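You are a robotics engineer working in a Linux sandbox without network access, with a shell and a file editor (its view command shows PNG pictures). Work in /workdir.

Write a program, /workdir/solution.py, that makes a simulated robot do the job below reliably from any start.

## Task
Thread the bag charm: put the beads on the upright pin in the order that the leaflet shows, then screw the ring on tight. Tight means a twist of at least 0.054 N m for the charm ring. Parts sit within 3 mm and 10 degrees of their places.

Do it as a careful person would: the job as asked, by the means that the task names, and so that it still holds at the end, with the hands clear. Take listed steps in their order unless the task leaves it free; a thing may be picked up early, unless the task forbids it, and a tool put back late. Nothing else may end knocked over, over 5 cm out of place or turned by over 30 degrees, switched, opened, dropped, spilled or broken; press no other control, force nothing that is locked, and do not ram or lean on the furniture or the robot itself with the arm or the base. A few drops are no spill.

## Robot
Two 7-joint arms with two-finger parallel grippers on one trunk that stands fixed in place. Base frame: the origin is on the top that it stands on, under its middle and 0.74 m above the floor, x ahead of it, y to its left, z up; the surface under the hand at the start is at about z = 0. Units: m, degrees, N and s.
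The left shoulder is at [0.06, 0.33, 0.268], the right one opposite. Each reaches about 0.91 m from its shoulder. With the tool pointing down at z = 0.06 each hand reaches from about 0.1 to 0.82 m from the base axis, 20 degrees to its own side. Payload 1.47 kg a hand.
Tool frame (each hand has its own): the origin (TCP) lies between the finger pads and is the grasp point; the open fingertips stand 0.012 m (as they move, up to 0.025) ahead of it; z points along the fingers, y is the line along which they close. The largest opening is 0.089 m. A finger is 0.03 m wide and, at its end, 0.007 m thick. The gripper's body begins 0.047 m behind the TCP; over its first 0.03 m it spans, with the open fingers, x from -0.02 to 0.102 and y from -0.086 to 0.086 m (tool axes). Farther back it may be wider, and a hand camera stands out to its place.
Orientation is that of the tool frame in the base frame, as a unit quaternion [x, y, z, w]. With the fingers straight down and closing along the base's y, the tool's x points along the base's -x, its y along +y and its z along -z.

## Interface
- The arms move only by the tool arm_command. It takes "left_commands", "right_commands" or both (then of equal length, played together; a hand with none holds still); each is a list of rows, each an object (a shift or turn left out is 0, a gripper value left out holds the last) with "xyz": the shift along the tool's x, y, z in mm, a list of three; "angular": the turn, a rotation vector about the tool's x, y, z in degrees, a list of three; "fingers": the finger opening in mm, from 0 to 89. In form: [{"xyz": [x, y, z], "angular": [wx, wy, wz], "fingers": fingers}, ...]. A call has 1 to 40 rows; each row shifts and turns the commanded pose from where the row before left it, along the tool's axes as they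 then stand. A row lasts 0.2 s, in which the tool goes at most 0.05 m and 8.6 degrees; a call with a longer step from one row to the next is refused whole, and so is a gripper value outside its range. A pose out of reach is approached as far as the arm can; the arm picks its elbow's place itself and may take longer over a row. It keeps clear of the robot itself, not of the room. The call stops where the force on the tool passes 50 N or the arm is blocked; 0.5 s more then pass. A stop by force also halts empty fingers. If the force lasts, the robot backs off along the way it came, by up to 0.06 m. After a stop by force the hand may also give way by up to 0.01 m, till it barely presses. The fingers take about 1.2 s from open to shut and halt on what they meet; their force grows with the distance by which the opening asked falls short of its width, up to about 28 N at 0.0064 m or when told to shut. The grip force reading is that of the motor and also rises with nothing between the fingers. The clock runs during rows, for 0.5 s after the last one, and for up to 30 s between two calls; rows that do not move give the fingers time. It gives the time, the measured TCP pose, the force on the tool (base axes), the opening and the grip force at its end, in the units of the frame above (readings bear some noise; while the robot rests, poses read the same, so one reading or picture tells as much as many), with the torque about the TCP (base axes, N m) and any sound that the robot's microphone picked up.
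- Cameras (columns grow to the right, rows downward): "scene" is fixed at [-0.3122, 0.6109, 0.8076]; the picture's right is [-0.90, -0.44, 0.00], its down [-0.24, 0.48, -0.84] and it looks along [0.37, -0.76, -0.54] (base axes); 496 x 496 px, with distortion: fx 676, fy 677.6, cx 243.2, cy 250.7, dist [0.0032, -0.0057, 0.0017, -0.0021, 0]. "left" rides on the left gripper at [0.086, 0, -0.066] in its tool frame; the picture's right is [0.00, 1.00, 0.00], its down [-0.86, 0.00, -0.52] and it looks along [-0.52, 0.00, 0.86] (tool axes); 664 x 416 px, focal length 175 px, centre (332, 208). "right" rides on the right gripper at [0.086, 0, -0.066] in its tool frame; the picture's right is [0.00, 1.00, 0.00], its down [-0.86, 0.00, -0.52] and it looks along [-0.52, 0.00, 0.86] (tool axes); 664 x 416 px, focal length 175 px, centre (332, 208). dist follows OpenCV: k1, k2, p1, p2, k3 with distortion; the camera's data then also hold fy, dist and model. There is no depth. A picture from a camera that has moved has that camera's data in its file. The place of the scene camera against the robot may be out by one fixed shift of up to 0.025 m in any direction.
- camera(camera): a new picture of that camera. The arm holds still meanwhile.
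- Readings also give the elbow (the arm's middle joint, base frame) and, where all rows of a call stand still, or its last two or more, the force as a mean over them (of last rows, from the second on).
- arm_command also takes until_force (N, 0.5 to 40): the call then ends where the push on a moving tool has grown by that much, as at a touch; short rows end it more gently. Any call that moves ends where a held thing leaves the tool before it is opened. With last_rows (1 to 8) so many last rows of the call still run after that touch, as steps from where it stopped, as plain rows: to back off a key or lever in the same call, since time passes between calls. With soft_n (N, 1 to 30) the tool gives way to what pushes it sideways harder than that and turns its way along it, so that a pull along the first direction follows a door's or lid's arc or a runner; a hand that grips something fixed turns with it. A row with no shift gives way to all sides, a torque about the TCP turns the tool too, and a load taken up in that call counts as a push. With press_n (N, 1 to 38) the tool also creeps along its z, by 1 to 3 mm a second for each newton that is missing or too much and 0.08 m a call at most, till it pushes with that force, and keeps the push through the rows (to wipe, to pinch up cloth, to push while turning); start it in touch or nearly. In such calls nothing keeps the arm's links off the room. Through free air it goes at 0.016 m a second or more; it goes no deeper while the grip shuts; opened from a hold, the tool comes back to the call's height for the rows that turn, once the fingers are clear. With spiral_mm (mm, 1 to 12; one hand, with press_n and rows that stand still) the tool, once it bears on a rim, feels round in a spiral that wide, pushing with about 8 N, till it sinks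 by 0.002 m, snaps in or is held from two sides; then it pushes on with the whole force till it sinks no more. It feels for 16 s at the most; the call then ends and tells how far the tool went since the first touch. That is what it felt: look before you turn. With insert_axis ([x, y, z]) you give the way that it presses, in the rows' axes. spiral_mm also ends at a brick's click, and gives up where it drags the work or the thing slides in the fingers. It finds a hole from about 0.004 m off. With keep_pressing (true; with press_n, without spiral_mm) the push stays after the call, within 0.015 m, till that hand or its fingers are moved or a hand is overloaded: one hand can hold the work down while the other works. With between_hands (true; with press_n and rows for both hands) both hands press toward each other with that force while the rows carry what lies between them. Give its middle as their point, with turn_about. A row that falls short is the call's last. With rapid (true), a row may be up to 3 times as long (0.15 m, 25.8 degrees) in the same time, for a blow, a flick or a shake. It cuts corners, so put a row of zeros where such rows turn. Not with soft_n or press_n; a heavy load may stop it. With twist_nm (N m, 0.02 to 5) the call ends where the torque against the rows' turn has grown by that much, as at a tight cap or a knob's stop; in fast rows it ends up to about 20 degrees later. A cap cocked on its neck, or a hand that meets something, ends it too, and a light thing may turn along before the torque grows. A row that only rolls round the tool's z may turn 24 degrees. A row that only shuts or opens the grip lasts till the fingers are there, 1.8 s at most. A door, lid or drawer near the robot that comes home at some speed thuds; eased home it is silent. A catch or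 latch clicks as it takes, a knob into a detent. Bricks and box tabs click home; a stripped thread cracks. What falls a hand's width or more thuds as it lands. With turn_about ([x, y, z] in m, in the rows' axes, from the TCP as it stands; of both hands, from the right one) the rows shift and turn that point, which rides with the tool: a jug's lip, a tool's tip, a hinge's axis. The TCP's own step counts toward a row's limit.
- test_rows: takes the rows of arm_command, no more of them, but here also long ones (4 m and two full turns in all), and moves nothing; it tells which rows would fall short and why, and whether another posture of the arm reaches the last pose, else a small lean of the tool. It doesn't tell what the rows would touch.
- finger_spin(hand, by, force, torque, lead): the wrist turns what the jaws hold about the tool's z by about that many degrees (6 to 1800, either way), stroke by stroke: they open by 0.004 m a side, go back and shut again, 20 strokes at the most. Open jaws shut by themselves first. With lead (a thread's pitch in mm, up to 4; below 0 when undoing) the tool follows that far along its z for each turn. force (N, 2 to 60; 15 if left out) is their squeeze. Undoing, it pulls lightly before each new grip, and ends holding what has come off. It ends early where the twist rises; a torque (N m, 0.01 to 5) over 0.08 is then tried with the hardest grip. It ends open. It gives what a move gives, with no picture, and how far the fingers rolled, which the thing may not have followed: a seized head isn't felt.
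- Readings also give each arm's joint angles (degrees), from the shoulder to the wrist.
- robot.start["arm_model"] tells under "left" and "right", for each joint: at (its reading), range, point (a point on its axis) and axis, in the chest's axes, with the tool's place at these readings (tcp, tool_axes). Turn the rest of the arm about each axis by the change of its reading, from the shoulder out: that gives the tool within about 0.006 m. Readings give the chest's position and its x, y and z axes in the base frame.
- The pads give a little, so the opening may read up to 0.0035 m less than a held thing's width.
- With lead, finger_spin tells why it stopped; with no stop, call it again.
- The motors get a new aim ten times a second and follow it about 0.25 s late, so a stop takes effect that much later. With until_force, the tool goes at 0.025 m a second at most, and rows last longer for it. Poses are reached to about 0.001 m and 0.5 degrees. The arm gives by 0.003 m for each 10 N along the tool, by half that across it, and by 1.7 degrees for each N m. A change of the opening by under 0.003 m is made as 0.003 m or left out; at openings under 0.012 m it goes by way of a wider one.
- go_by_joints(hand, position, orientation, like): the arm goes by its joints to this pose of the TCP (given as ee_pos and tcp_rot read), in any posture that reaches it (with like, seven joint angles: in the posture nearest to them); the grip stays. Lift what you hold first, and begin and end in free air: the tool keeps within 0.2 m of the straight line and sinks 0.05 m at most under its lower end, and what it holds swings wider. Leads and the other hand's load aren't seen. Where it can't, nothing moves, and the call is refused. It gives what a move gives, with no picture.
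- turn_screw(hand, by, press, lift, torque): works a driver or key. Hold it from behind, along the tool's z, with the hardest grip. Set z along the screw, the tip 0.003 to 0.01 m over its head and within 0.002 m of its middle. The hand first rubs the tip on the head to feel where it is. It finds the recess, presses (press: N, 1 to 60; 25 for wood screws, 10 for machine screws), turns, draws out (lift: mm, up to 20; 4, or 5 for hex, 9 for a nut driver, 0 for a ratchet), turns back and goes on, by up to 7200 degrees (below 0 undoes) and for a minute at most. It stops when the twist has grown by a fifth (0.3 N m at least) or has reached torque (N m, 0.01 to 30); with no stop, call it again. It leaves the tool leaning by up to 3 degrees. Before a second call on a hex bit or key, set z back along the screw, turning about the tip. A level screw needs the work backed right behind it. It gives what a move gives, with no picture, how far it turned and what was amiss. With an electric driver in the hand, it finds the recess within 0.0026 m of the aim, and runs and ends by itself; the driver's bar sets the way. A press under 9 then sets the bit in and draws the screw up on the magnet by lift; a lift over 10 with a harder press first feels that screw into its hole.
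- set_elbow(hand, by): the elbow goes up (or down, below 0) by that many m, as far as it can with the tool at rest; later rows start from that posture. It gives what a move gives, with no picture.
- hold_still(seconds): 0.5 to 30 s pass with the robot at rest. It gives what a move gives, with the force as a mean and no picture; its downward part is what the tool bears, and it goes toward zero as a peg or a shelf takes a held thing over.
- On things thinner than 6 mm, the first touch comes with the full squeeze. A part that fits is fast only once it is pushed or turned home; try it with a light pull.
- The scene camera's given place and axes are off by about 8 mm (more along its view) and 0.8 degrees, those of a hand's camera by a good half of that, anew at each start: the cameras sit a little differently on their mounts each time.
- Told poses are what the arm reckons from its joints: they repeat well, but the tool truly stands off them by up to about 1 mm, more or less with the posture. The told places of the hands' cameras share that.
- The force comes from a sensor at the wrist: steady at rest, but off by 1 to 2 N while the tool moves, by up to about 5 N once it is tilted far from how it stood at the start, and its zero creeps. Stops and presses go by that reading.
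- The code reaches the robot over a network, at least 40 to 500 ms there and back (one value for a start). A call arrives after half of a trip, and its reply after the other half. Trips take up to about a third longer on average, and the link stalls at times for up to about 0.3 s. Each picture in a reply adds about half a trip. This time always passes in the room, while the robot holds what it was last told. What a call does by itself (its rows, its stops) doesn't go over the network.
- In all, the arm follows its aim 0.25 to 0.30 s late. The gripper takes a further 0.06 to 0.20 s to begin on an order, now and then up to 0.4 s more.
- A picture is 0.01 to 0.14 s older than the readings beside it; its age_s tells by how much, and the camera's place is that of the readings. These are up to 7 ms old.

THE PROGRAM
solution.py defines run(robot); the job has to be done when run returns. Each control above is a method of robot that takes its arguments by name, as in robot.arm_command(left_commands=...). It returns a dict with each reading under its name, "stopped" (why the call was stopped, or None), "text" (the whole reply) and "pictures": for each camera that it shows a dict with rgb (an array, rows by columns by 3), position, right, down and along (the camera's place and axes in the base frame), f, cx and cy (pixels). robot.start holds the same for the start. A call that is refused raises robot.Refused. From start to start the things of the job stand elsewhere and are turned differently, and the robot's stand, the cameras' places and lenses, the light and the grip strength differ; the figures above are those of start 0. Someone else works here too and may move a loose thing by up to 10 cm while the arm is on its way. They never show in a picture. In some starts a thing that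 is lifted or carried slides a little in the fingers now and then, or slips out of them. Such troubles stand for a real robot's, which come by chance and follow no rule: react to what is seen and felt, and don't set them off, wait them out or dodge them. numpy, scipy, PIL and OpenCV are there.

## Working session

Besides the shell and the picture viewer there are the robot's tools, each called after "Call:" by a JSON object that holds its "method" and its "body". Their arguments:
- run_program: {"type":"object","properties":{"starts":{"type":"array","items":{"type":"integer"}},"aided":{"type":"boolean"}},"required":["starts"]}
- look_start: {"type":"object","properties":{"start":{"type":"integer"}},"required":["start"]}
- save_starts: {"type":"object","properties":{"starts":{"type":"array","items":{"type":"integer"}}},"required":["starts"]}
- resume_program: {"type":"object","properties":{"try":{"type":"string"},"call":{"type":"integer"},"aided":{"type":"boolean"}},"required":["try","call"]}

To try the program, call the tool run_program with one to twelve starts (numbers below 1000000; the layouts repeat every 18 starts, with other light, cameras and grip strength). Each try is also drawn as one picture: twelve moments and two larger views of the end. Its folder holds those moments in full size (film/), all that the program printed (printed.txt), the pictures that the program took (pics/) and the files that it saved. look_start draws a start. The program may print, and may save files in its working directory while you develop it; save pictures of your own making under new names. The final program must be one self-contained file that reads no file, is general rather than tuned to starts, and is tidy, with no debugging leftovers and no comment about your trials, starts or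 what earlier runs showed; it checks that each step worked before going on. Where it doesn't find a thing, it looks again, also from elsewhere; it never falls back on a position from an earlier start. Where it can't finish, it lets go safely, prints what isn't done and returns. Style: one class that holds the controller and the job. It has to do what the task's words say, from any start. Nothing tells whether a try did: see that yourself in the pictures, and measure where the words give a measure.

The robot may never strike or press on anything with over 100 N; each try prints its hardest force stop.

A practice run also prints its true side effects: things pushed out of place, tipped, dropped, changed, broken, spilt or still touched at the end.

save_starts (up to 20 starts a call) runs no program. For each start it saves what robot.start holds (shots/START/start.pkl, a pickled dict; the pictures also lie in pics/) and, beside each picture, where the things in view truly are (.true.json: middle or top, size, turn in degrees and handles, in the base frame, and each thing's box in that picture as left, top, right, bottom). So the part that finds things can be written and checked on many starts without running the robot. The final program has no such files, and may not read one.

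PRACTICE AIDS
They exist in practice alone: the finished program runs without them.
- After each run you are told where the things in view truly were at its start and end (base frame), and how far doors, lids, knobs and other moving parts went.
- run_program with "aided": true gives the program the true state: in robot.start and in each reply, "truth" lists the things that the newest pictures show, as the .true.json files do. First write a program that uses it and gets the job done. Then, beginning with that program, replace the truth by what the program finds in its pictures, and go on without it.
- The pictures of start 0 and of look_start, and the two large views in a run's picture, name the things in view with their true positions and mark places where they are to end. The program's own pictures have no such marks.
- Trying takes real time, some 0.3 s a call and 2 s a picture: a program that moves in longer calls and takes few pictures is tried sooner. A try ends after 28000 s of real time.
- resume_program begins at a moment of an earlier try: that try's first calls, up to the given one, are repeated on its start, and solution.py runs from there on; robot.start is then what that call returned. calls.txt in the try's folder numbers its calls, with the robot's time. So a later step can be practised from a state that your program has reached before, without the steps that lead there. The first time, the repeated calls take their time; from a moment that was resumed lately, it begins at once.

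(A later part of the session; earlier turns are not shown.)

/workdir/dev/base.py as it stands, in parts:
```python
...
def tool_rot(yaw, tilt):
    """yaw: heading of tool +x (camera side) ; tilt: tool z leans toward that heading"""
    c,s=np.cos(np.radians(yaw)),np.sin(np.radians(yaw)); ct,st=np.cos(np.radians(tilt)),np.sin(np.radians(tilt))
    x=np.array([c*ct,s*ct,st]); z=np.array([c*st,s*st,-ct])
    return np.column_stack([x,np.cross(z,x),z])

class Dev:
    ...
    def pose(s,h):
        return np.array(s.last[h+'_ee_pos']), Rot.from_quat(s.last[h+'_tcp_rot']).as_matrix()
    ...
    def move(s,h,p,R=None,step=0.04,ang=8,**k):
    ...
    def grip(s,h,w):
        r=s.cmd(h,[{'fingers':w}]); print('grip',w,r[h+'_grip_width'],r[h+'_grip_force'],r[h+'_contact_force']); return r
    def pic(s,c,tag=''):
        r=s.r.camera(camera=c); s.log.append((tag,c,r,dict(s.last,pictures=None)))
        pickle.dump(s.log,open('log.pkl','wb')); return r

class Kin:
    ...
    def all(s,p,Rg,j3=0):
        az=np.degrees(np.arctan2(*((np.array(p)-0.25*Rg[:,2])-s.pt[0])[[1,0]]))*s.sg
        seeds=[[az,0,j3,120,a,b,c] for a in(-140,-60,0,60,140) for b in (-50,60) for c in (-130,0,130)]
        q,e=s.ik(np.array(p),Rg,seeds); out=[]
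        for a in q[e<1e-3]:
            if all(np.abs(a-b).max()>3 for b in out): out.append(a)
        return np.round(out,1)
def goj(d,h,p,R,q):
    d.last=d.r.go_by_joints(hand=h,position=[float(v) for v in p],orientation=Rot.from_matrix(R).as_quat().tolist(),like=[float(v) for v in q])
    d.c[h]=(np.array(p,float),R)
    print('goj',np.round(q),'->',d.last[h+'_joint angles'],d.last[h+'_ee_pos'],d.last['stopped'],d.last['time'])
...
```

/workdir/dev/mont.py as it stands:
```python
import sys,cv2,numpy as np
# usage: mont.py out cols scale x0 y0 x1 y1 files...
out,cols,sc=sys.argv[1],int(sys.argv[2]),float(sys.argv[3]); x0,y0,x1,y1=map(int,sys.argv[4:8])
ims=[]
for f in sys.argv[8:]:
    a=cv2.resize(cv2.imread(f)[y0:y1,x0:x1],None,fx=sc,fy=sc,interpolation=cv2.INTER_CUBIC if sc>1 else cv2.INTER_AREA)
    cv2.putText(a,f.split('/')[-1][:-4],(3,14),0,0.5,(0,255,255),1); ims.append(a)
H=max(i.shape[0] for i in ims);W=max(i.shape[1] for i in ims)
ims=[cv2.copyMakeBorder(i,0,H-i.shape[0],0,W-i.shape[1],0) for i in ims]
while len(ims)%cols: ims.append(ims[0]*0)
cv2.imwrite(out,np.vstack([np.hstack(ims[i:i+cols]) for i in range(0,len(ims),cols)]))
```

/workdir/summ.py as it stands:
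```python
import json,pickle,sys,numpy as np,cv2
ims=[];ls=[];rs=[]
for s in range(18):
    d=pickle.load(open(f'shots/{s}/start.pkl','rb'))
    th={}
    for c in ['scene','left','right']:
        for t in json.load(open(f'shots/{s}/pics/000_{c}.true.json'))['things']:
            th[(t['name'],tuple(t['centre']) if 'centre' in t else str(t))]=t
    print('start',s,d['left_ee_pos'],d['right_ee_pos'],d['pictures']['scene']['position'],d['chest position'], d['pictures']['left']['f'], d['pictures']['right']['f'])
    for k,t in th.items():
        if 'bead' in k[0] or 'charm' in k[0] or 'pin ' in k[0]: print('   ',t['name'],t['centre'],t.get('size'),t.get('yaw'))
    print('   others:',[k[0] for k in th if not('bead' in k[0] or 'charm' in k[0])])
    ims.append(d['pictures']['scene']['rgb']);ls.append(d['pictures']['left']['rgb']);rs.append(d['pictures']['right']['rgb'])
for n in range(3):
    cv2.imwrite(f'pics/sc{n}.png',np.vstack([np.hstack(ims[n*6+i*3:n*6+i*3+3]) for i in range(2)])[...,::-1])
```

View /workdir/start0/pics/000_scene.png

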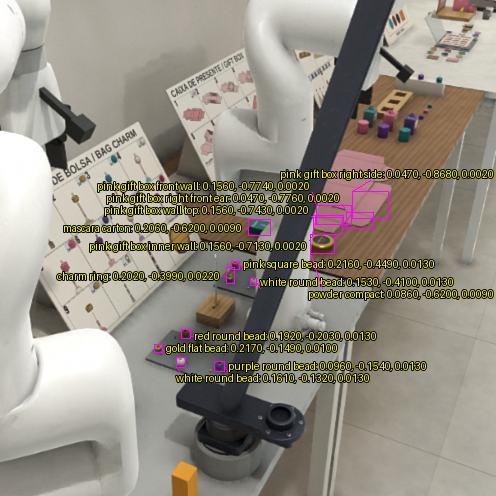

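```bash
cd /workdir && python3 summ.py | grep -v others | head -120
```

```text
start 0 [0.32, -0.0251, 0.3794] [0.0682, -0.7307, 0.2982] [-0.3122  0.6109  0.8076] [0.0003, 0.0001, 0.268] 174.9 174.9
    gold flat bead [0.217, -0.149, 0.01] [0.014, 0.013, 0.008] -92.0
    teal round bead [0.117, -0.395, 0.013] [0.016, 0.015, 0.014] -93.0
    white round bead [0.161, -0.132, 0.013] [0.016, 0.015, 0.014] -87.0
    pink square bead [0.216, -0.449, 0.013] [0.013, 0.013, 0.013] -86.0
    purple round bead [0.096, -0.154, 0.013] [0.016, 0.015, 0.014] -117.0
    white round bead [0.153, -0.41, 0.013] [0.016, 0.015, 0.014] -89.0
    red round bead [0.192, -0.203, 0.013] [0.016, 0.015, 0.014] -90.0
    gold flat bead [0.119, -0.446, 0.01] [0.014, 0.013, 0.008] -70.0
    charm ring [0.202, -0.399, 0.022] [0.023, 0.014, 0.033] -103.0
start 1 [0.3693, 0.4569, 0.345] [0.4335, -0.3295, 0.3457] [0.6253 0.0107 1.0686] [-0.0002, 0.0002, 0.268] 174.9 174.9
    gold flat bead [0.447, 0.186, 0.01] [0.014, 0.013, 0.008] 63.0
    teal round bead [0.633, 0.342, 0.013] [0.016, 0.015, 0.014] 51.0
    white round bead [0.398, 0.214, 0.013] [0.016, 0.015, 0.014] 59.0
    pink square bead [0.587, 0.468, 0.013] [0.013, 0.013, 0.013] 44.0
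    purple round bead [0.486, 0.218, 0.013] [0.016, 0.015, 0.014] 45.0
    white round bead [0.603, 0.394, 0.013] [0.016, 0.015, 0.014] 45.0
    red round bead [0.398, 0.274, 0.013] [0.016, 0.015, 0.014] 49.0
    gold flat bead [0.65, 0.382, 0.01] [0.014, 0.013, 0.008] 47.0
    charm ring [0.56, 0.412, 0.022] [0.023, 0.014, 0.033] 43.0
    bag charm leaflet [0.334, 0.491, 0.133] [0.42, 0.193, 0.265] 40.0
    charm pin [0.504, 0.33, 0.073] [0.022, 0.01, 0.134] 45.0
    black round bead [0.448, 0.245, 0.013] [0.016, 0.015, 0.014] 45.0
    yellow square bead [0.624, 0.422, 0.013] [0.013, 0.013, 0.013] 45.0
start 2 [0.3876, -0.0498, 0.3394] [0.068, -0.7303, 0.3701] [-0.1212 -0.0568  0.7491] [-0.0001, 0.0001, 0.268] 174.9 174.9
    gold flat bead [0.196, -0.136, 0.01] [0.014, 0.013, 0.008] -89.0
    teal round bead [0.121, -0.396, 0.013] [0.016, 0.015, 0.014] -89.0
    white round bead [0.115, -0.149, 0.013] [0.016, 0.015, 0.014] -91.0
    pink square bead [0.186, -0.448, 0.013] [0.013, 0.013, 0.013] -89.0
    purple round bead [0.115, -0.197, 0.013] [0.016, 0.015, 0.014] -73.0
    white round bead [0.159, -0.402, 0.013] [0.016, 0.015, 0.014] -92.0
    red round bead [0.187, -0.191, 0.013] [0.016, 0.015, 0.014] -87.0
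    gold flat bead [0.099, -0.435, 0.01] [0.014, 0.013, 0.008] -95.0
    charm ring [0.199, -0.382, 0.022] [0.023, 0.014, 0.033] -63.0
    bag charm leaflet [0.404, -0.262, 0.133] [0.42, 0.193, 0.265] -77.0
start 3 [0.3912, -0.0191, 0.3626] [0.0687, -0.7304, 0.2752] [ 0.0682 -1.1992  0.503 ] [-0.0001, 0.0, 0.2681] 174.9 174.9
    gold flat bead [0.214, -0.131, 0.01] [0.014, 0.013, 0.008] -91.0
    teal round bead [0.096, -0.41, 0.013] [0.016, 0.015, 0.014] -90.0
    white round bead [0.144, -0.142, 0.013] [0.016, 0.015, 0.014] -86.0
    pink square bead [0.217, -0.426, 0.013] [0.013, 0.013, 0.013] -94.0
    purple round bead [0.119, -0.199, 0.013] [0.016, 0.015, 0.014] -75.0
    white round bead [0.146, -0.39, 0.013] [0.016, 0.015, 0.014] -98.0
    red round bead [0.202, -0.166, 0.013] [0.016, 0.015, 0.014] -89.0
    gold flat bead [0.126, -0.424, 0.01] [0.014, 0.013, 0.008] -94.0
    charm ring [0.194, -0.381, 0.022] [0.023, 0.014, 0.033] -73.0
start 4 [0.3163, -0.0486, 0.3672] [0.0683, -0.7307, 0.3325] [-0.1012 -0.0496  0.7547] [-0.0001, -0.0, 0.2679] 174.9 174.9
    gold flat bead [0.203, -0.149, 0.01] [0.014, 0.013, 0.008] -84.0
    teal round bead [0.096, -0.419, 0.013] [0.016, 0.015, 0.014] -66.0
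    white round bead [0.135, -0.132, 0.013] [0.016, 0.015, 0.014] -80.0
    pink square bead [0.186, -0.454, 0.013] [0.013, 0.013, 0.013] -89.0
    purple round bead [0.093, -0.183, 0.013] [0.016, 0.015, 0.014] -100.0
    white round bead [0.145, -0.405, 0.013] [0.016, 0.015, 0.014] -76.0
    red round bead [0.201, -0.198, 0.013] [0.016, 0.015, 0.014] -111.0
    gold flat bead [0.113, -0.453, 0.01] [0.014, 0.013, 0.008] -85.0
    charm ring [0.21, -0.405, 0.022] [0.023, 0.014, 0.033] -103.0
    bag charm leaflet [0.352, -0.212, 0.133] [0.42, 0.193, 0.265] -89.0
start 5 [0.3885, -0.0483, 0.327] [0.0688, -0.7305, 0.3226] [-0.1212  0.3784  0.5284] [-0.0001, -0.0001, 0.2678] 174.9 174.9
    gold flat bead [0.197, -0.134, 0.01] [0.014, 0.013, 0.008] -91.0
    teal round bead [0.096, -0.406, 0.013] [0.016, 0.015, 0.014] -81.0
    white round bead [0.144, -0.152, 0.013] [0.016, 0.015, 0.014] -113.0
    pink square bead [0.192, -0.447, 0.013] [0.013, 0.013, 0.013] -90.0
    purple round bead [0.096, -0.183, 0.013] [0.016, 0.015, 0.014] -108.0
    white round bead [0.164, -0.396, 0.013] [0.016, 0.015, 0.014] -84.0
    red round bead [0.2, -0.169, 0.013] [0.016, 0.015, 0.014] -92.0
    gold flat bead [0.107, -0.448, 0.01] [0.014, 0.013, 0.008] -91.0
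    charm ring [0.203, -0.407, 0.022] [0.023, 0.014, 0.033] -93.0
    bag charm leaflet [0.367, -0.265, 0.133] [0.42, 0.193, 0.265] -87.0
start 6 [0.4627, -0.0207, 0.2856] [0.0685, -0.7304, 0.2805] [0.0641 0.2714 0.7942] [0.0001, 0.0, 0.2679] 174.9 174.9
    gold flat bead [0.19, -0.141, 0.01] [0.014, 0.013, 0.008] -55.0
    teal round bead [0.12, -0.415, 0.013] [0.016, 0.015, 0.014] -101.0
    white round bead [0.13, -0.128, 0.013] [0.016, 0.015, 0.014] -92.0
    pink square bead [0.191, -0.43, 0.013] [0.013, 0.013, 0.013] -93.0
    purple round bead [0.111, -0.17, 0.013] [0.016, 0.015, 0.014] -96.0
    white round bead [0.156, -0.39, 0.013] [0.016, 0.015, 0.014] -90.0
    red round bead [0.206, -0.19, 0.013] [0.016, 0.015, 0.014] -90.0
    gold flat bead [0.126, -0.452, 0.01] [0.014, 0.013, 0.008] -92.0
    charm ring [0.197, -0.393, 0.022] [0.023, 0.014, 0.033] -99.0
    bag charm leaflet [0.382, -0.234, 0.133] [0.42, 0.193, 0.265] -106.0
start 7 [0.4627, -0.0042, 0.3343] [0.0695, -0.73, 0.3358] [-0.2254  0.3673  0.553 ] [-0.0, 0.0, 0.2681] 174.9 174.9
    gold flat bead [0.191, -0.138, 0.01] [0.014, 0.013, 0.008] -89.0
    teal round bead [0.124, -0.398, 0.013] [0.016, 0.015, 0.014] -85.0
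    white round bead [0.116, -0.154, 0.013] [0.016, 0.015, 0.014] -85.0
    pink square bead [0.215, -0.44, 0.013] [0.013, 0.013, 0.013] -78.0
    purple round bead [0.116, -0.193, 0.013] [0.016, 0.015, 0.014] -95.0
    white round bead [0.161, -0.38, 0.013] [0.016, 0.015, 0.014] -99.0
    red round bead [0.191, -0.189, 0.013] [0.016, 0.015, 0.014] -90.0
    gold flat bead [0.112, -0.434, 0.01] [0.014, 0.013, 0.008] -114.0
    charm ring [0.199, -0.381, 0.022] [0.023, 0.014, 0.033] -79.0
    bag charm leaflet [0.351, -0.198, 0.133] [0.42, 0.193, 0.265] -86.0
start 8 [0.3889, -0.0452, 0.303] [0.0686, -0.7303, 0.3257] [-0.0747  0.2299  0.7627] [0.0002, -0.0, 0.268] 174.9 174.9
    gold flat bead [0.217, -0.146, 0.01] [0.014, 0.013, 0.008] -84.0
    teal round bead [0.109, -0.402, 0.013] [0.016, 0.015, 0.014] -103.0
    white round bead [0.122, -0.137, 0.013] [0.016, 0.015, 0.014] -111.0
    pink square bead [0.217, -0.453, 0.013] [0.013, 0.013, 0.013] -98.0
    purple round bead [0.113, -0.185, 0.013] [0.016, 0.015, 0.014] -105.0
    white round bead [0.153, -0.408, 0.013] [0.016, 0.015, 0.014] -81.0
    red round bead [0.186, -0.159, 0.013] [0.016, 0.015, 0.014] -92.0
    gold flat bead [0.117, -0.438, 0.01] [0.014, 0.013, 0.008] -86.0
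    charm ring [0.202, -0.404, 0.022] [0.023, 0.014, 0.033] -93.0
    bag charm leaflet [0.445, -0.269, 0.133] [0.42, 0.193, 0.265] -93.0
start 9 [0.3173, -0.0436, 0.3804] [0.0676, -0.7303, 0.3784] [-0.1466  0.2114  0.7795] [0.0, -0.0, 0.268] 174.9 174.9
    gold flat bead [0.215, -0.152, 0.01] [0.014, 0.013, 0.008] -81.0
    teal round bead [0.116, -0.406, 0.013] [0.016, 0.015, 0.014] -84.0
    white round bead [0.129, -0.157, 0.013] [0.016, 0.015, 0.014] -87.0
    pink square bead [0.214, -0.445, 0.013] [0.013, 0.013, 0.013] -98.0
    purple round bead [0.108, -0.2, 0.013] [0.016, 0.015, 0.014] -89.0
    white round bead [0.15, -0.397, 0.013] [0.016, 0.015, 0.014] -88.0
    red round bead [0.216, -0.199, 0.013] [0.016, 0.015, 0.014] -87.0
    gold flat bead [0.094, -0.437, 0.01] [0.014, 0.013, 0.008] -89.0
    charm ring [0.198, -0.387, 0.022] [0.023, 0.014, 0.033] -82.0
    bag charm leaflet [0.35, -0.26, 0.133] [0.42, 0.193, 0.265] -87.0
start 10 [0.4622, -0.025, 0.3238] [0.0691, -0.7304, 0.3096] [-0.0635  0.2853  0.7499] [-0.0001, 0.0001, 0.2682] 174.9 174.9
    gold flat bead [0.188, -0.145, 0.01] [0.014, 0.013, 0.008] -93.0
    teal round bead [0.117, -0.405, 0.013] [0.016, 0.015, 0.014] -102.0
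    white round bead [0.146, -0.134, 0.013] [0.016, 0.015, 0.014] -106.0
    pink square bead [0.202, -0.423, 0.013] [0.013, 0.013, 0.013] -87.0
    purple round bead [0.114, -0.18, 0.013] [0.016, 0.015, 0.014] -93.0
    white round bead [0.168, -0.388, 0.013] [0.016, 0.015, 0.014] -122.0
    red round bead [0.216, -0.19, 0.013] [0.016, 0.015, 0.014] -89.0
    gold flat bead [0.124, -0.44, 0.01] [0.014, 0.013, 0.008] -97.0
```

```bash
cd /workdir && python3 dev/mont.py pics/m.png 2 1 0 0 664 416 shots/0/pics/000_left.png shots/0/pics/000_right.png shots/1/pics/000_left.png shots/1/pics/000_right.png shots/5/pics/000_left.png shots/5/pics/000_right.png; ls runs/006_start5/pics runs/010_start5/pics runs/003_start1/pics
```

```text
runs/003_start1/pics:
000_left.json
000_left.png
000_right.json
000_right.png
000_scene.json
000_scene.png
002_left.json
002_left.png
006_left.json
006_left.png
009_left.json
009_left.png
011_left.json
011_left.png
017_left.json
017_left.png
019_left.json
019_left.png
022_left.json
022_left.png
024_left.json
024_left.png
027_left.json
027_left.png
030_left.json
030_left.png
031_scene.json
031_scene.png
033_left.json
033_left.png

runs/006_start5/pics:
000_left.json
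000_left.png
000_right.json
000_right.png
000_scene.json
000_scene.png
004_right.json
004_right.png
006_right.json
006_right.png
007_scene.json
007_scene.png
009_right.json
009_right.png
012_right.json
012_right.png
016_right.json
016_right.png
017_left.json
017_left.png
019_right.json
019_right.png
024_right.json
024_right.png
027_right.json
027_right.png
033_right.json
033_right.png
037_right.json
037_right.png
038_left.json
038_left.png
040_right.json
040_right.png
045_right.json
045_right.png
048_right.json
048_right.png
055_right.json
055_right.png
056_left.json
056_left.png
057_scene.json
057_scene.png

runs/010_start5/pics:
000_left.json
000_left.png
000_right.json
000_right.png
000_scene.json
000_scene.png
063_scene.json
063_scene.png
064_left.json
064_left.png
```

View /workdir/pics/m.png

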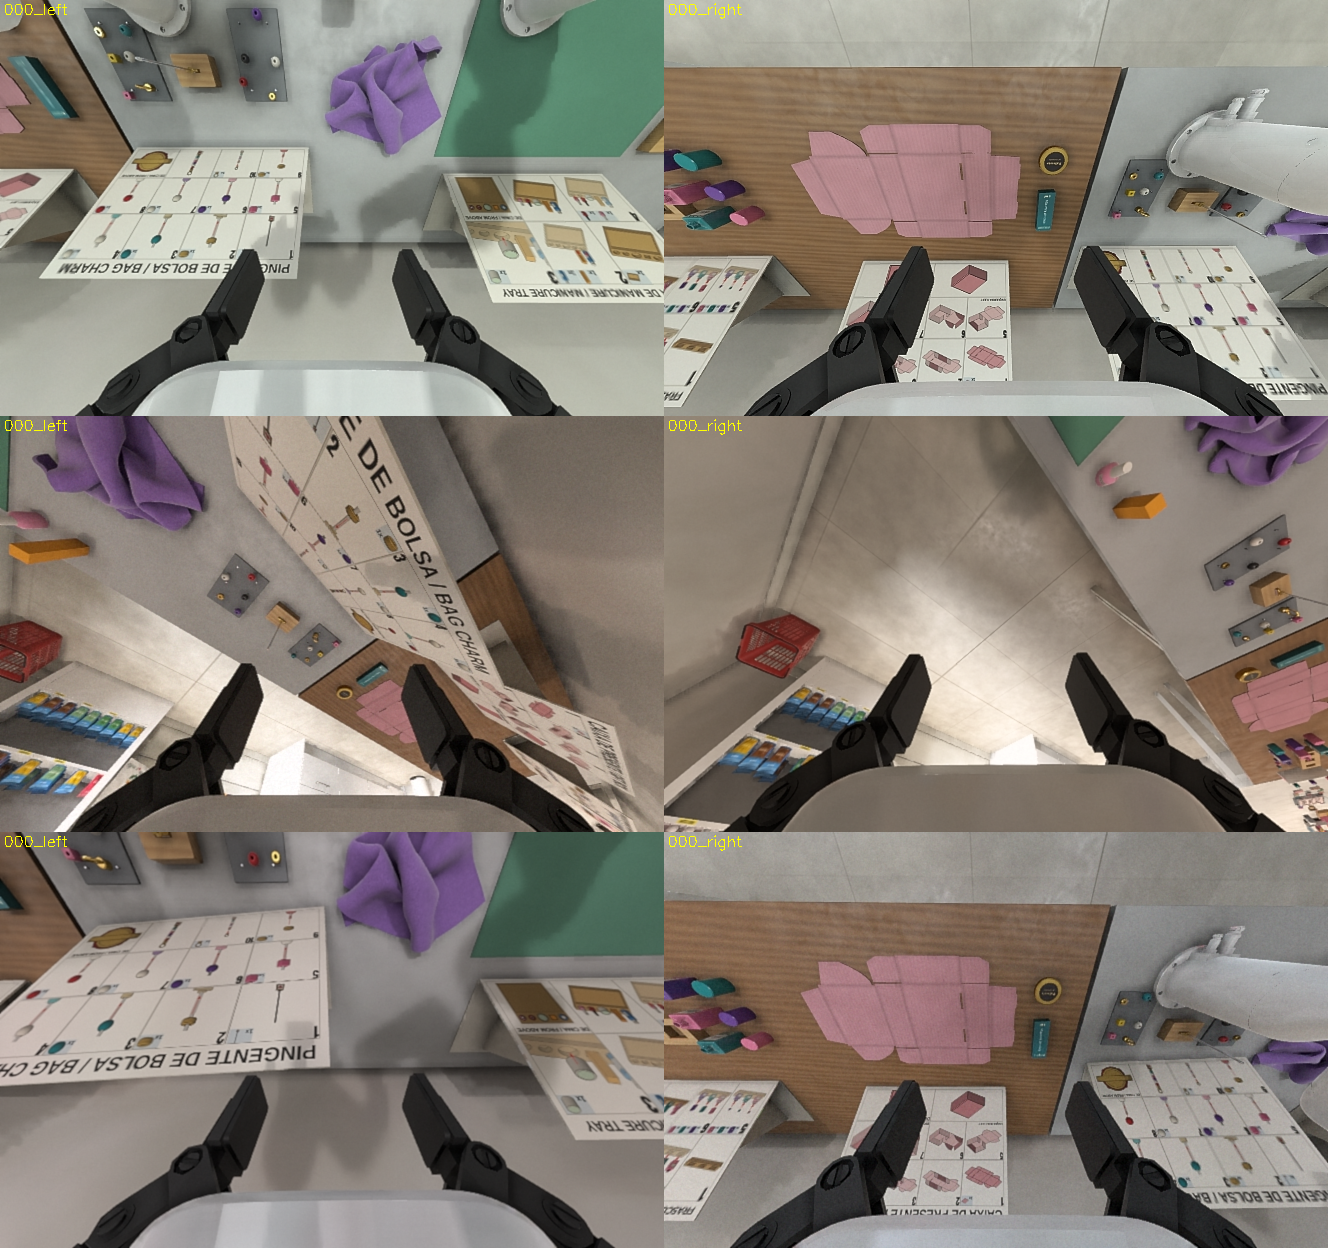

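```bash
cd /workdir && cat dev/e4.py dev/e5.py dev/e7.py; python3 -c "
import pickle,numpy as np
np.set_printoptions(suppress=True,precision=4)
d=pickle.load(open('shots/5/start.pkl','rb'))
print(d.keys())
for h in ('left','right'):
    print(h)
    for k,v in d['arm_model'][h].items(): print(k,np.array(v).tolist())
print({k:v for k,v in d['pictures']['left'].items() if k!='rgb'})
"
```

```text
def run(robot):
    d=Dev(robot); h='right'; k=Kin(robot.start,h)
    Z=np.array([0,0,1.]); T=40; g=np.array([-0.0107,0,0.0200])
    d.grip(h,30)
    R=tool_rot(90,T); p=np.array([0.13,-0.5,0.2]); q=[q for q in k.all(p,R,20) if q[5]<0][0]; goj(d,h,p,R,q); d.pic(h,'over')
    pin=np.array([0.175,-0.288,0.14]); Rp=tool_rot(110,T)
    d.move(h,pin+Z*0.04-Rp@g,Rp); d.pic(h,'pin'); d.pic('scene')
    d.move(h,pin+Z*0.015-Rp@g,Rp); d.pic(h,'pin')
    for name,b,y in [('gold',[0.107,-0.448,0.013],90),('teal',[0.096,-0.406,0.013],90)]:
        b=np.array(b); R=tool_rot(y,T)
        d.move(h,b+Z*0.15+[0.03,-0.05,0]-R@g,R)
        d.move(h,b+Z*0.02-R@g,R); d.pic(h,'above')
        r=d.move(h,b-Z*0.006-R@g,R,step=0.001,until_force=3); 
        d.move(h,d.c[h][0]+Z*0.001); d.pic(h,'at'); d.pic('left')
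        d.grip(h,0); tr(d.pic(h,'held'),name)
        d.move(h,b+Z*0.15+[0.03,-0.05,0]-R@g,R)
        d.move(h,pin+Z*0.03-Rp@g,Rp)
        d.move(h,pin+Z*0.012-Rp@g,Rp); tr(d.pic(h,'over'),name,'charm pin')
        r=d.move(h,pin-Z*0.012-Rp@g,Rp,step=0.001,until_force=3); tr(d.pic(h,'on'),name,'charm pin')
        if r['stopped']:
            d.move(h,pin+Z*0.03-Rp@g,Rp);d.move(h,b+Z*0.15+[0.03,-0.05,0]-R@g,R);d.move(h,b+Z*0.02-R@g,R);d.move(h,b-R@g,R,step=0.002,until_force=3)
        d.grip(h,30); d.move(h,d.c[h][0]+Z*0.04)
    R=tool_rot(90,T); p=np.array([0.15,-0.45,0.2]);d.move(h,p,R)
    for y in (0,-45,45,90):
      for j3 in (20,40):
        R=tool_rot(y,0); p=pin+Z*0.06
        for q in k.all(p,R,j3):
            if q[5]>0: continue
            print(y,j3,q)
    print(robot.test_rows(right_commands=d.rows(h,pin+Z*0.06,tool_rot(20,0)))['text'])
    d.move(h,pin+Z*0.06,tool_rot(20,0)); d.pic(h); d.pic('left'); d.pic('scene')
    for s in (1,-1): print(robot.test_rows(right_commands=[{'angular':[0,0,8*s]}]*20)['text'])
def run(robot):
    d=Dev(robot); h='left'; k=Kin(robot.start,h); Z=np.array([0,0,1.])
    R=tool_rot(-45,0); d.move(h,[0.37,0.45,0.42])
    p=[0.5,0.25,0.4]; goj(d,h,p,R,k.all(p,R)[0])
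    d.grip(h,30)
    b=np.array([0.56,0.412,0.0]); R=tool_rot(43,0); pin=np.array([0.504,0.33,0.14])
    d.move(h,b+Z*0.2,tool_rot(-47,0)); d.move(h,b+Z*0.07); d.pic(h,'side')
    d.move(h,b+Z*0.07,R); d.pic(h,'edge')
    d.move(h,b+Z*0.045,R); d.grip(h,0); tr(d.pic(h,'held'),'ring')
    d.move(h,b+Z*0.21); R=tool_rot(30,0); d.move(h,pin+Z*0.07,R); d.move(h,pin+Z*0.045,R);tr(d.pic(h,'over'),'charm ring','charm pin')
    d.move(h,pin+Z*0.025,R,step=0.001,until_force=3);tr(d.pic(h,'on'),'charm ring','charm pin')
    for s in range(8):
        for i in range(2):
            r=d.cmd(h,[{'angular':[0,0,10]}]*9,press_n=2,twist_nm=0.1)
            print(r[h+'_ee_pos'],r[h+'_contact_force'],r[h+'_torque'],r[h+'_joint angles'][6],extra(r)); 
            if r['stopped']: break
        tr(d.pic(h,'turn'),'charm ring','charm pin')
        if r['stopped']: break
        d.grip(h,40); d.cmd(h,[{'angular':[0,0,-20]}]*9); d.grip(h,0)
    d.grip(h,40); d.cmd(h,[{'xyz':[0,0,-30]}]); tr(d.pic(h,'end'),'charm ring','charm pin')
def run(robot):
    d=Dev(robot); h='right'; k=Kin(robot.start,h); Z=np.array([0,0,1.]); rng=np.random.default_rng(int(robot.start['left_ee_pos'][2]*1e4))
    d.grip(h,30); data=[]; base=np.array([0.06,-0.33,0]); az=-70; u=np.array([np.cos(np.radians(az)),np.sin(np.radians(az)),0])
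    for n in range(130):
        t=rng.choice([0,0,25,40,40]); rel=rng.uniform(-180,180) if t==0 else 180+rng.uniform(-100,100)
        z=rng.choice([0.035,0.06,0.1,0.14,0.17,0.19,0.22]); R=tool_rot(az+rel,t); p=base+u*0.23+Z*z
        qs=[q for q in k.all(p,R,rng.uniform(-50,50)) if q[5]<0 or rng.random()<0.3]
        if not qs: continue
        q=qs[rng.integers(len(qs))]
        try: d.last=robot.go_by_joints(hand=h,position=p.tolist(),orientation=Rot.from_matrix(R).as_quat().tolist(),like=q.tolist())
        except robot.Refused as e: data.append(('refused',q,str(e))); continue
        q0=d.last[h+'_joint angles']
        r=d.cmd(h,[{'xyz':(-R.T@u*4.5).tolist()}]*40)
        data.append(('ok',q,q0,r[h+'_joint angles'],extra(r),r['stopped'],t,rel,z,r[h+'_ee_pos']))
    pickle.dump(data,open('coll.pkl','wb'))
dict_keys(['stopped', 'text', 'time', 'left_ee_pos', 'left_tcp_rot', 'left_contact_force', 'left_torque', 'left_grip_width', 'left_grip_force', 'left_joint angles', 'left_elbow', 'right_ee_pos', 'right_tcp_rot', 'right_contact_force', 'right_torque', 'right_grip_width', 'right_grip_force', 'right_joint angles', 'right_elbow', 'chest position', 'chest axes', 'pictures', 'arm_model'])
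left
at [45.15, 4.29, 4.07, 95.6, -0.3, 80.11, -130.7]
range [[-175.0, 175.0], [-116.0, 118.0], [-175.0, 175.0], [-3.0, 181.0], [-175.0, 175.0], [-95.0, 178.0], [-175.0, 175.0]]
point [[0.06, 0.33, 0.0], [0.06, 0.33, 0.0], [0.0755, 0.3145, 0.2922], [0.1096, 0.2748, 0.2883], [0.3388, 0.0093, 0.3059], [0.3388, 0.0093, 0.3059], [0.3884, -0.0483, 0.2089]]
axis [[0.0, 0.0, -1.0], [0.7089, 0.7053, 0.0], [-0.0528, 0.053, -0.9972], [0.7571, 0.6533, -0.0053], [-0.6429, 0.7465, 0.1715], [0.7577, 0.6526, -0.0002], [0.0, 0.0004, 1.0]]
slides [False, False, False, False, False, False, False]
tcp [0.3884, -0.0483, 0.0591]
tool_axes [[-1.0, -0.0006, 0.0], [-0.0006, 1.0, -0.0004], [0.0, -0.0004, -1.0]]
right
at [-79.56, -15.45, -8.01, 117.2, -2.17, 78.1, 93.15]
range [[-175.0, 175.0], [-116.0, 118.0], [-175.0, 175.0], [-3.0, 181.0], [-175.0, 175.0], [-95.0, 178.0], [-175.0, 175.0]]
point [[0.06, -0.33, 0.0], [0.06, -0.33, 0.0], [0.0459, -0.2533, 0.2825], [0.0478, -0.3039, 0.2963], [0.0642, -0.6546, 0.3015], [0.0642, -0.6546, 0.3015], [0.0684, -0.7305, 0.2046]]
axis [[0.0, 0.0, 1.0], [0.9835, 0.1811, 0.0], [-0.0482, 0.2619, 0.9639], [0.9982, 0.0473, 0.0371], [0.054, -0.9771, -0.206], [0.9985, 0.0552, 0.0001], [0.0001, -0.0002, -1.0]]
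slides [False, False, False, False, False, False, False]
tcp [0.0684, -0.7305, 0.0548]
tool_axes [[-1.0, -0.0001, -0.0001], [-0.0001, 1.0, -0.0002], [0.0001, -0.0002, -1.0]]
{'position': array([ 0.302 , -0.0484,  0.3942]), 'right': array([-0.0017,  1.    ,  0.001 ]), 'down': array([0.8558, 0.001 , 0.5173]), 'along': array([ 0.5173,  0.0017, -0.8558]), 'f': 174.9, 'cx': 332.0, 'cy': 208.0, 'age_s': 0.022}
```

```bash
cd /workdir && python3 dev/mont.py pics/m.png 3 1 0 0 496 496 runs/006_start5/pics/007_scene.png runs/006_start5/pics/057_scene.png runs/010_start5/pics/063_scene.png; ls runs/010_start5 runs/010_start5/film runs/012_start1/film
```

```text
runs/010_start5:
calls.txt
film
film.png
log.pkl
pics
printed.txt
solution.py

runs/010_start5/film:
00_0s.png
01_6s.png
02_12s.png
03_17s.png
04_22s.png
05_27s.png
06_27s.png
07_35s.png
08_43s.png
09_48s.png
10_53s.png
11_54s.png

runs/012_start1/film:
00_0s.png
01_6s.png
02_14s.png
03_23s.png
04_29s.png
05_35s.png
06_35s.png
07_40s.png
08_49s.png
09_54s.png
10_59s.png
11_62s.png
```

View /workdir/pics/m.png

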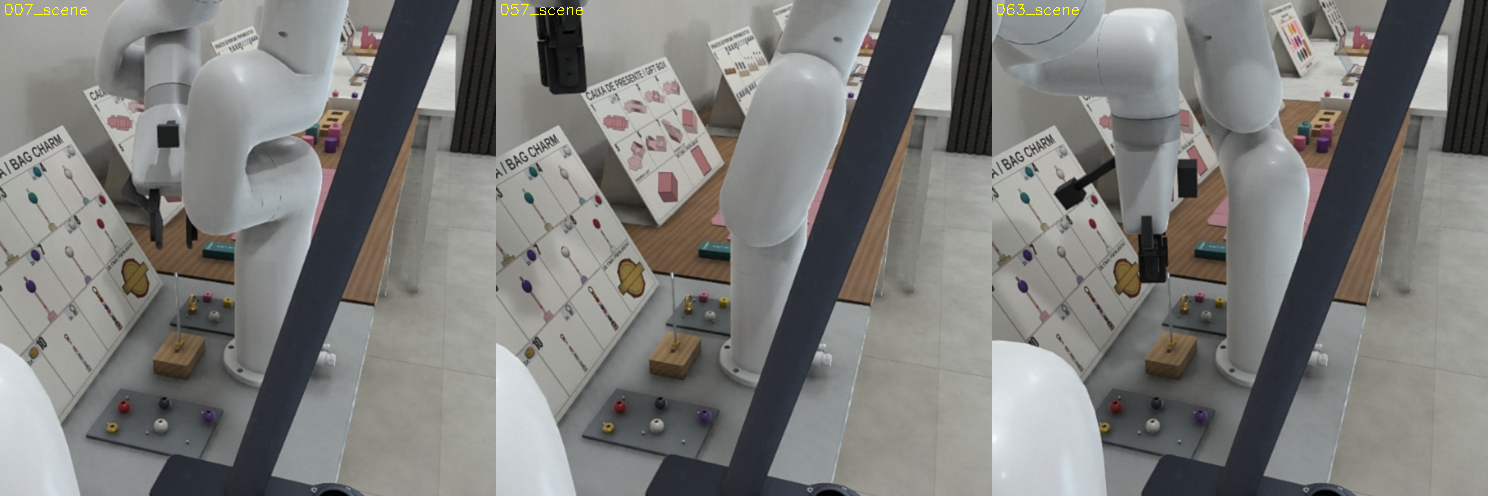

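```bash
cd /workdir && cat >> dev/base.py <<'EOF'
def longrows(p0,R0,poses):
    out=[]
    for p,R,*w in poses:
        out.append({'xyz':(R0.T@(p-p0)*1000).tolist(),'angular':np.degrees(Rot.from_matrix(R0.T@R).as_rotvec()).tolist()})
        if w: out[-1]['fingers']=w[0]
        p0,R0=p,R
    return out
def test(d,h,poses):
    return d.r.test_rows(**{h+'_commands':longrows(*d.pose(h),poses)})['text']
EOF
cat > dev/e11.py <<'EOF'
import re
def run(robot):
    d=Dev(robot); h='right'; k=Kin(robot.start,h); Z=np.array([0,0,1.]); g=np.array([-0.0107,0,0.020]); pin=np.array([0.176,-0.29,0])
    d.grip(h,24); out=[]
    def code(t):
        if 'every row' in t: return '.'
        m=re.search(r'row (\d+)',t); return m.group(1)+('b' if 'body' in t else 'j' if 'joint' in t else 's' if 'itself' in t else '?')
    for br in (1,-1):
        R=tool_rot(95,45); p=np.array([0.14,-0.55,0.2]); qs=[q for q in k.all(p,R,0) if q[5]*br>0]; print(qs)
        goj(d,h,p,R,qs[0])
        for t in (35,45):
            line=''
            for y in range(90,211,10):
                Rp=tool_rot(y,t); s=test(d,h,[(np.array([0.2,-0.4,0.18])-Rp@g,tool_rot((y+95)/2,t))]+[(pin+Z*z-Rp@g,Rp) for z in (0.17,0.14,0.11,0.08,0.045)]); out.append(s)
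                line+=' %d:%s'%(y,code(s))
            print('pin',br,t,line)
        for b in ([0.117,-0.395],[0.096,-0.406],[0.145,-0.385],[0.1,-0.435],[0.2,-0.44]):
            for w in (24,50):
                line=''
                for y in range(70,171,10):
                    Rp=tool_rot(y,45); c=np.r_[b,0.013]-Rp@g; s=test(d,h,[(c-Rp[:,2]*0.08,Rp,w),(c-Rp[:,2]*0.016,Rp),(c-Rp[:,2]*0.008,Rp),(c,Rp)]); out.append(s)
                    line+=' %d:%s'%(y,code(s))
                print(b,w,line)
        Rp=tool_rot(140,45); d.move(h,np.array([0.2,-0.4,0.18])-Rp@g,tool_rot(120,45)); d.move(h,pin+Z*0.17-Rp@g,Rp); d.pic('scene'); d.pic('left'); d.pic(h)
        d.move(h,np.array([0.2,-0.4,0.18])-Rp@g,tool_rot(120,45)); d.move(h,p,R); d.move(h,[0.1,-0.7,0.3],tool_rot(85,20))
    open('texts.txt','w').write('\n'.join(out))
EOF
cat dev/base.py dev/e11.py > solution.py; python3 - <<'EOF'
import json,glob
seen={}
for f in glob.glob('shots/*/pics/*.true.json'):
    if f.split('/')[1] in('1','13'): continue
    for t in json.load(open(f))['things']:
        if 'centre' in t and abs(t['centre'][1]+0.3)<0.7 and 'bead' not in t['name'] and 'gift box ' not in t['name']: seen.setdefault(t['name'],[]).append((t['centre'],t.get('size'),t.get('yaw')))
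for k,v in seen.items(): print(k,len(v),v[:3])
EOF
```

```text
charm ring 48 [([0.194, -0.381, 0.022], [0.023, 0.014, 0.033], -73.0), ([0.194, -0.381, 0.022], [0.023, 0.014, 0.033], -73.0), ([0.194, -0.381, 0.022], [0.023, 0.014, 0.033], -73.0)]
powder compact 48 [([0.086, -0.62, 0.009], [0.056, 0.056, 0.018], -90.0), ([0.086, -0.62, 0.009], [0.056, 0.056, 0.018], -90.0), ([0.086, -0.62, 0.009], [0.056, 0.056, 0.018], -90.0)]
pink gift box 9 [([0.156, -0.868, 0.002], [0.163, 0.133, 0.003], -180.0), ([0.156, -0.868, 0.002], [0.163, 0.133, 0.003], -180.0), ([0.156, -0.868, 0.002], [0.163, 0.133, 0.003], -180.0)]
bag charm leaflet 36 [([0.445, -0.269, 0.133], [0.42, 0.193, 0.265], -93.0), ([0.445, -0.269, 0.133], [0.42, 0.193, 0.265], -93.0), ([0.445, -0.269, 0.133], [0.42, 0.193, 0.265], -93.0)]
mascara carton 12 [([0.206, -0.62, 0.009], [0.036, 0.105, 0.018], -87.0), ([0.206, -0.62, 0.009], [0.036, 0.105, 0.018], -87.0), ([0.206, -0.62, 0.009], [0.036, 0.105, 0.018], -87.0)]
```

Call:
{"method": "run_program", "body": {"starts": [5], "aided": true}}

```text
start 5: the program ran to its end; ended at 112 s after 291 calls; force stops 0; side effects: none; picture: runs/013_start5/film.png
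truly, at the start (base frame, m): gold flat bead middle [0.197, -0.134, 0.01], turned -91.0 degrees; teal round bead middle [0.096, -0.406, 0.013], turned -81.0 degrees; white round bead middle [0.144, -0.152, 0.013], turned -113.0 degrees; pink square bead middle [0.192, -0.447, 0.013], turned -90.0 degrees; purple round bead middle [0.096, -0.183, 0.013], turned -108.0 degrees; white round bead middle [0.164, -0.396, 0.013], turned -84.0 degrees; red round bead middle [0.2, -0.169, 0.013], turned -92.0 degrees; gold flat bead middle [0.107, -0.448, 0.01], turned -91.0 degrees; charm ring middle [0.203, -0.407, 0.022], turned -93.0 degrees; pink gift box right front ear middle [0.047, -0.776, 0.002], turned to -0.0 degrees (shut 90.0, open 0.0); bag charm leaflet middle [0.367, -0.265, 0.133], turned -87.0 degrees; powder compact middle [0.086, -0.62, 0.009], turned -90.0 degrees; pink gift box wall top middle [0.156, -0.743, 0.002], turned to -0.0 degrees (shut 90.0, open 0.0); pink gift box inner wall middle [0.156, -0.713, 0.002], turned to -0.0 degrees (shut 90.0, open 0.0); pink gift box front wall middle [0.156, -0.774, 0.002], turned to -0.0 degrees (shut 90.0, open 0.0); pink gift box right side middle [0.047, -0.868, 0.002], turned to -0.0 degrees (shut 90.0, open 0.0)
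truly, at the end (base frame, m): gold flat bead middle [0.197, -0.134, 0.01], turned -91.0 degrees; teal round bead middle [0.096, -0.406, 0.013], turned -81.0 degrees; white round bead middle [0.144, -0.152, 0.013], turned -113.0 degrees; pink square bead middle [0.192, -0.447, 0.013], turned -90.0 degrees; purple round bead middle [0.096, -0.183, 0.013], turned -108.0 degrees; white round bead middle [0.164, -0.396, 0.013], turned -84.0 degrees; red round bead middle [0.2, -0.169, 0.013], turned -92.0 degrees; gold flat bead middle [0.107, -0.448, 0.01], turned -91.0 degrees; charm ring middle [0.203, -0.407, 0.022], turned -93.0 degrees; powder compact middle [0.086, -0.62, 0.009], turned -90.0 degrees; pink gift box right front ear middle [0.047, -0.776, 0.002], turned to -0.0 degrees (shut 90.0, open 0.0); pink gift box inner wall middle [0.156, -0.713, 0.002], turned to -0.0 degrees (shut 90.0, open 0.0); pink gift box wall top middle [0.156, -0.743, 0.002], turned to -0.0 degrees (shut 90.0, open 0.0); pink gift box front wall middle [0.156, -0.774, 0.002], turned to -0.0 degrees (shut 90.0, open 0.0); bag charm leaflet middle [0.367, -0.265, 0.133], turned -87.0 degrees; mascara carton middle [0.206, -0.62, 0.009], turned -87.0 degrees
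truly, parts that move: pink gift box right front ear turns from 90 (shut) to 0 (open) degrees: -0 at the start, -0 to -0 on the way, -0 at the end; pink gift box wall top turns from 90 (shut) to 0 (open) degrees: -0 at the start, -0 to -0 on the way, -0 at the end; pink gift box inner wall turns from 90 (shut) to 0 (open) degrees: -0 at the start, -0 to -0 on the way, -0 at the end; pink gift box front wall turns from 90 (shut) to 0 (open) degrees: -0 at the start, -0 to -0 on the way, -0 at the end; pink gift box right side turns from 90 (shut) to 0 (open) degrees: -0 at the start, -0 to -0 on the way, -0 at the end
, -0.8, 0.0] 0.0241 [ -36.  -35.   18.  156.   20.  102. -170.] t 50.5 
move [ 0.205  -0.4042  0.2017] err [ 0.6 -0.6  0.5] [0.7, -0.8, -0.2] 0.0241 [ -49.  -21.    4.  146.   12.   99. -169.] t 53.3 
move [ 0.14 -0.55  0.2 ] err [ 0.5 -0.1  0.2] [0.6, -0.6, -0.2] 0.0241 [ -64.   -5.  -12.  130.    6.   99. -172.] t 55.6 
move [ 0.1 -0.7  0.3] err [0.4 0.5 0.4] [-0.1, -0.4, -0.4] 0.0241 [ -67.   -4.  -18.  108.    2.   96. -170.] t 57.4 
[array([ -76.4,   23.8,    0. ,  112.5, -174. ,  -88.5,    5.9])]
goj [ -76.   24.    0.  112. -174.  -88.    6.] -> [-73.7, 23.8, -3.4, 112.4, -173.2, -88.5, 4.8] [0.1403, -0.5503, 0.2004] None 64.7
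pin -1 35  90:2b 100:2b 110:3b 120:5b 130:. 140:. 150:. 160:. 170:. 180:. 190:. 200:. 210:.
pin -1 45  90:2b 100:2b 110:4b 120:. 130:. 140:. 150:. 160:. 170:. 180:. 190:. 200:. 210:.
[0.117, -0.395] 24  70:2b 80:2b 90:2b 100:2b 110:2b 120:3b 130:2b 140:2b 150:2b 160:2b 170:2b
[0.117, -0.395] 50  70:2b 80:2b 90:2b 100:2b 110:2b 120:3b 130:2b 140:2b 150:2b 160:2b 170:2b
[0.096, -0.406] 24  70:2b 80:2b 90:2b 100:3b 110:3b 120:2b 130:2b 140:2b 150:2b 160:2b 170:2b
[0.096, -0.406] 50  70:2b 80:2b 90:2b 100:3b 110:3b 120:2b 130:2b 140:2b 150:2b 160:2b 170:2b
[0.145, -0.385] 24  70:2b 80:2b 90:2b 100:3b 110:3b 120:3b 130:. 140:. 150:. 160:4b 170:3b
[0.145, -0.385] 50  70:2b 80:2b 90:2b 100:3b 110:3b 120:3b 130:. 140:. 150:. 160:4b 170:3b
[0.1, -0.435] 24  70:. 80:. 90:. 100:. 110:. 120:. 130:. 140:. 150:. 160:. 170:.
[0.1, -0.435] 50  70:. 80:. 90:. 100:. 110:. 120:. 130:. 140:. 150:. 160:. 170:.
[0.2, -0.44] 24  70:. 80:. 90:. 100:. 110:. 120:. 130:. 140:. 150:. 160:. 170:.
[0.2, -0.44] 50  70:. 80:. 90:. 100:. 110:. 120:. 130:. 140:. 150:. 160:. 170:.
move [ 0.205  -0.4042  0.2017] err [ 0.2  0.2 -0.1] [0.6, -0.9, -0.3] 0.0241 [ -53.   11.   10.  131. -170.  -82.   12.] t 103.6 
STOP stopped in row 3 (right hand): the arm was blocked (arm near the robot
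move [ 0.181  -0.2942  0.1917] err [  8.8 -38.5   3.1] [0.4, -1.3, 0.0] 0.0241 [ -44.    5.   16.  140. -167.  -78.   12.] t 105.3 ['stops so far: 1']
move [ 0.205  -0.4042  0.2017] err [-8.2 -1.9 -0.3] [0.5, -0.8, -0.3] 0.0241 [ -54.    9.    5.  134. -168.  -81.   12.] t 108.0 ['stops so far: 1']
move [ 0.14 -0.55  0.2 ] err [-24.5   7.8   0.6] [0.6, -0.8, -0.4] 0.0241 [ -72.   22.  -12.  116. -171.  -88.    2.] t 110.3 ['stops so far: 1']
move [ 0.1 -0.7  0.3] err [-42.6  14.7   1. ] [0.3, -0.2, -0.4] 0.0241 [ -89.   22.   -6.   83. -175.  -95.    8.] t 112.3 ['stops so far: 1']
```

```bash
cd /workdir && head -19 runs/013_start5/printed.txt; grep -n "blocked" runs/013_start5/calls.txt | head -3; sort runs/013_start5/texts.txt | uniq -c | sort -rn | head -8 | cut -c1-300; ls runs/013_start5/pics; python3 dev/mont.py pics/m.png 3 1 0 0 664 496 $(ls runs/013_start5/pics/*.png | tail -6)
```

```text
grip 24 0.0241 0.1 [0.0, 0.1, 0.0]
[array([ -76.6,   -4.9,    0. ,  130.5,    6. ,   99. , -173.1])]
goj [ -77.   -5.    0.  130.    6.   99. -173.] -> [-66.0, -5.1, -10.4, 130.6, 5.5, 98.9, -172.1] [0.1402, -0.5499, 0.2] None 8.1
pin 1 35  90:2b 100:2b 110:3b 120:5b 130:. 140:. 150:. 160:. 170:. 180:. 190:. 200:. 210:.
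pin 1 45  90:2b 100:2b 110:4b 120:. 130:. 140:. 150:. 160:. 170:. 180:. 190:. 200:. 210:.
[0.117, -0.395] 24  70:2b 80:2b 90:2b 100:2b 110:2b 120:3b 130:2b 140:2b 150:2b 160:2b 170:2b
[0.117, -0.395] 50  70:2b 80:2b 90:2b 100:2b 110:2b 120:3b 130:2b 140:2b 150:2b 160:2b 170:2b
[0.096, -0.406] 24  70:2b 80:2b 90:2b 100:3b 110:3b 120:2b 130:2b 140:2b 150:2b 160:2b 170:2b
[0.096, -0.406] 50  70:2b 80:2b 90:2b 100:3b 110:3b 120:2b 130:2b 140:2b 150:2b 160:2b 170:2b
[0.145, -0.385] 24  70:2b 80:2b 90:2b 100:3b 110:3b 120:4b 130:. 140:. 150:. 160:4b 170:3b
[0.145, -0.385] 50  70:2b 80:2b 90:2b 100:3b 110:3b 120:4b 130:. 140:. 150:. 160:4b 170:3b
[0.1, -0.435] 24  70:. 80:. 90:. 100:. 110:. 120:. 130:. 140:. 150:. 160:. 170:.
[0.1, -0.435] 50  70:. 80:. 90:. 100:. 110:. 120:. 130:. 140:. 150:. 160:. 170:.
[0.2, -0.44] 24  70:. 80:. 90:. 100:. 110:. 120:. 130:. 140:. 150:. 160:. 170:.
[0.2, -0.44] 50  70:. 80:. 90:. 100:. 110:. 120:. 130:. 140:. 150:. 160:. 170:.
move [ 0.205  -0.4042  0.2017] err [ 0.4 -0.6 -0.2] [0.5, -0.9, -0.1] 0.0241 [ -49.  -21.    4.  146.   12.   99. -168.] t 48.3 
move [ 0.181  -0.2942  0.1917] err [ 1.1 -0.4  0.7] [0.4, -0.8, 0.0] 0.0241 [ -36.  -35.   18.  156.   20.  102. -170.] t 50.5 
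move [ 0.205  -0.4042  0.2017] err [ 0.6 -0.6  0.5] [0.7, -0.8, -0.2] 0.0241 [ -49.  -21.    4.  146.   12.   99. -169.] t 53.3 
move [ 0.14 -0.55  0.2 ] err [ 0.5 -0.1  0.2] [0.6, -0.6, -0.2] 0.0241 [ -64.   -5.  -12.  130.    6.   99. -172.] t 55.6 
    138 every row is in reach
     12 right hand would fall short: row 2, 3, 4 (row 2: the arm would meet the robot's body; short by 0.009 m and 0.0 degrees; no clear posture reaches the last pose from here)
     10 right hand would fall short: row 2, 3, 4 (row 2: the arm would meet the robot's body; short by 0.005 m and 0.0 degrees; no clear posture reaches the last pose from here)
      8 right hand would fall short: row 3, 4 (row 3: the arm would meet the robot's body; short by 0.009 m and 0.0 degrees; no clear posture reaches the last pose from here)
      8 right hand would fall short: row 2, 3, 4 (row 2: the arm would meet the robot's body; short by 0.024 m and 0.0 degrees; no clear posture reaches the last pose from here)
      8 right hand would fall short: row 2, 3, 4 (row 2: the arm would meet the robot's body; short by 0.013 m and 0.0 degrees; no clear posture reaches the last pose from here)
      8 right hand would fall short: row 2, 3, 4 (row 2: the arm would meet the robot's body; short by 0.004 m and 0.0 degrees; no clear posture reaches the last pose from here)
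      6 right hand would fall short: row 2, 3, 4 (row 2: the arm would meet the robot's body; short by 0.019 m and 0.0 degrees; no clear posture reaches the last pose from here)
000_left.json
000_left.png
000_right.json
000_right.png
000_scene.json
000_scene.png
150_scene.json
150_scene.png
151_left.json
151_left.png
152_right.json
152_right.png
304_scene.json
304_scene.png
305_left.json
305_left.png
306_right.json
306_right.png
```

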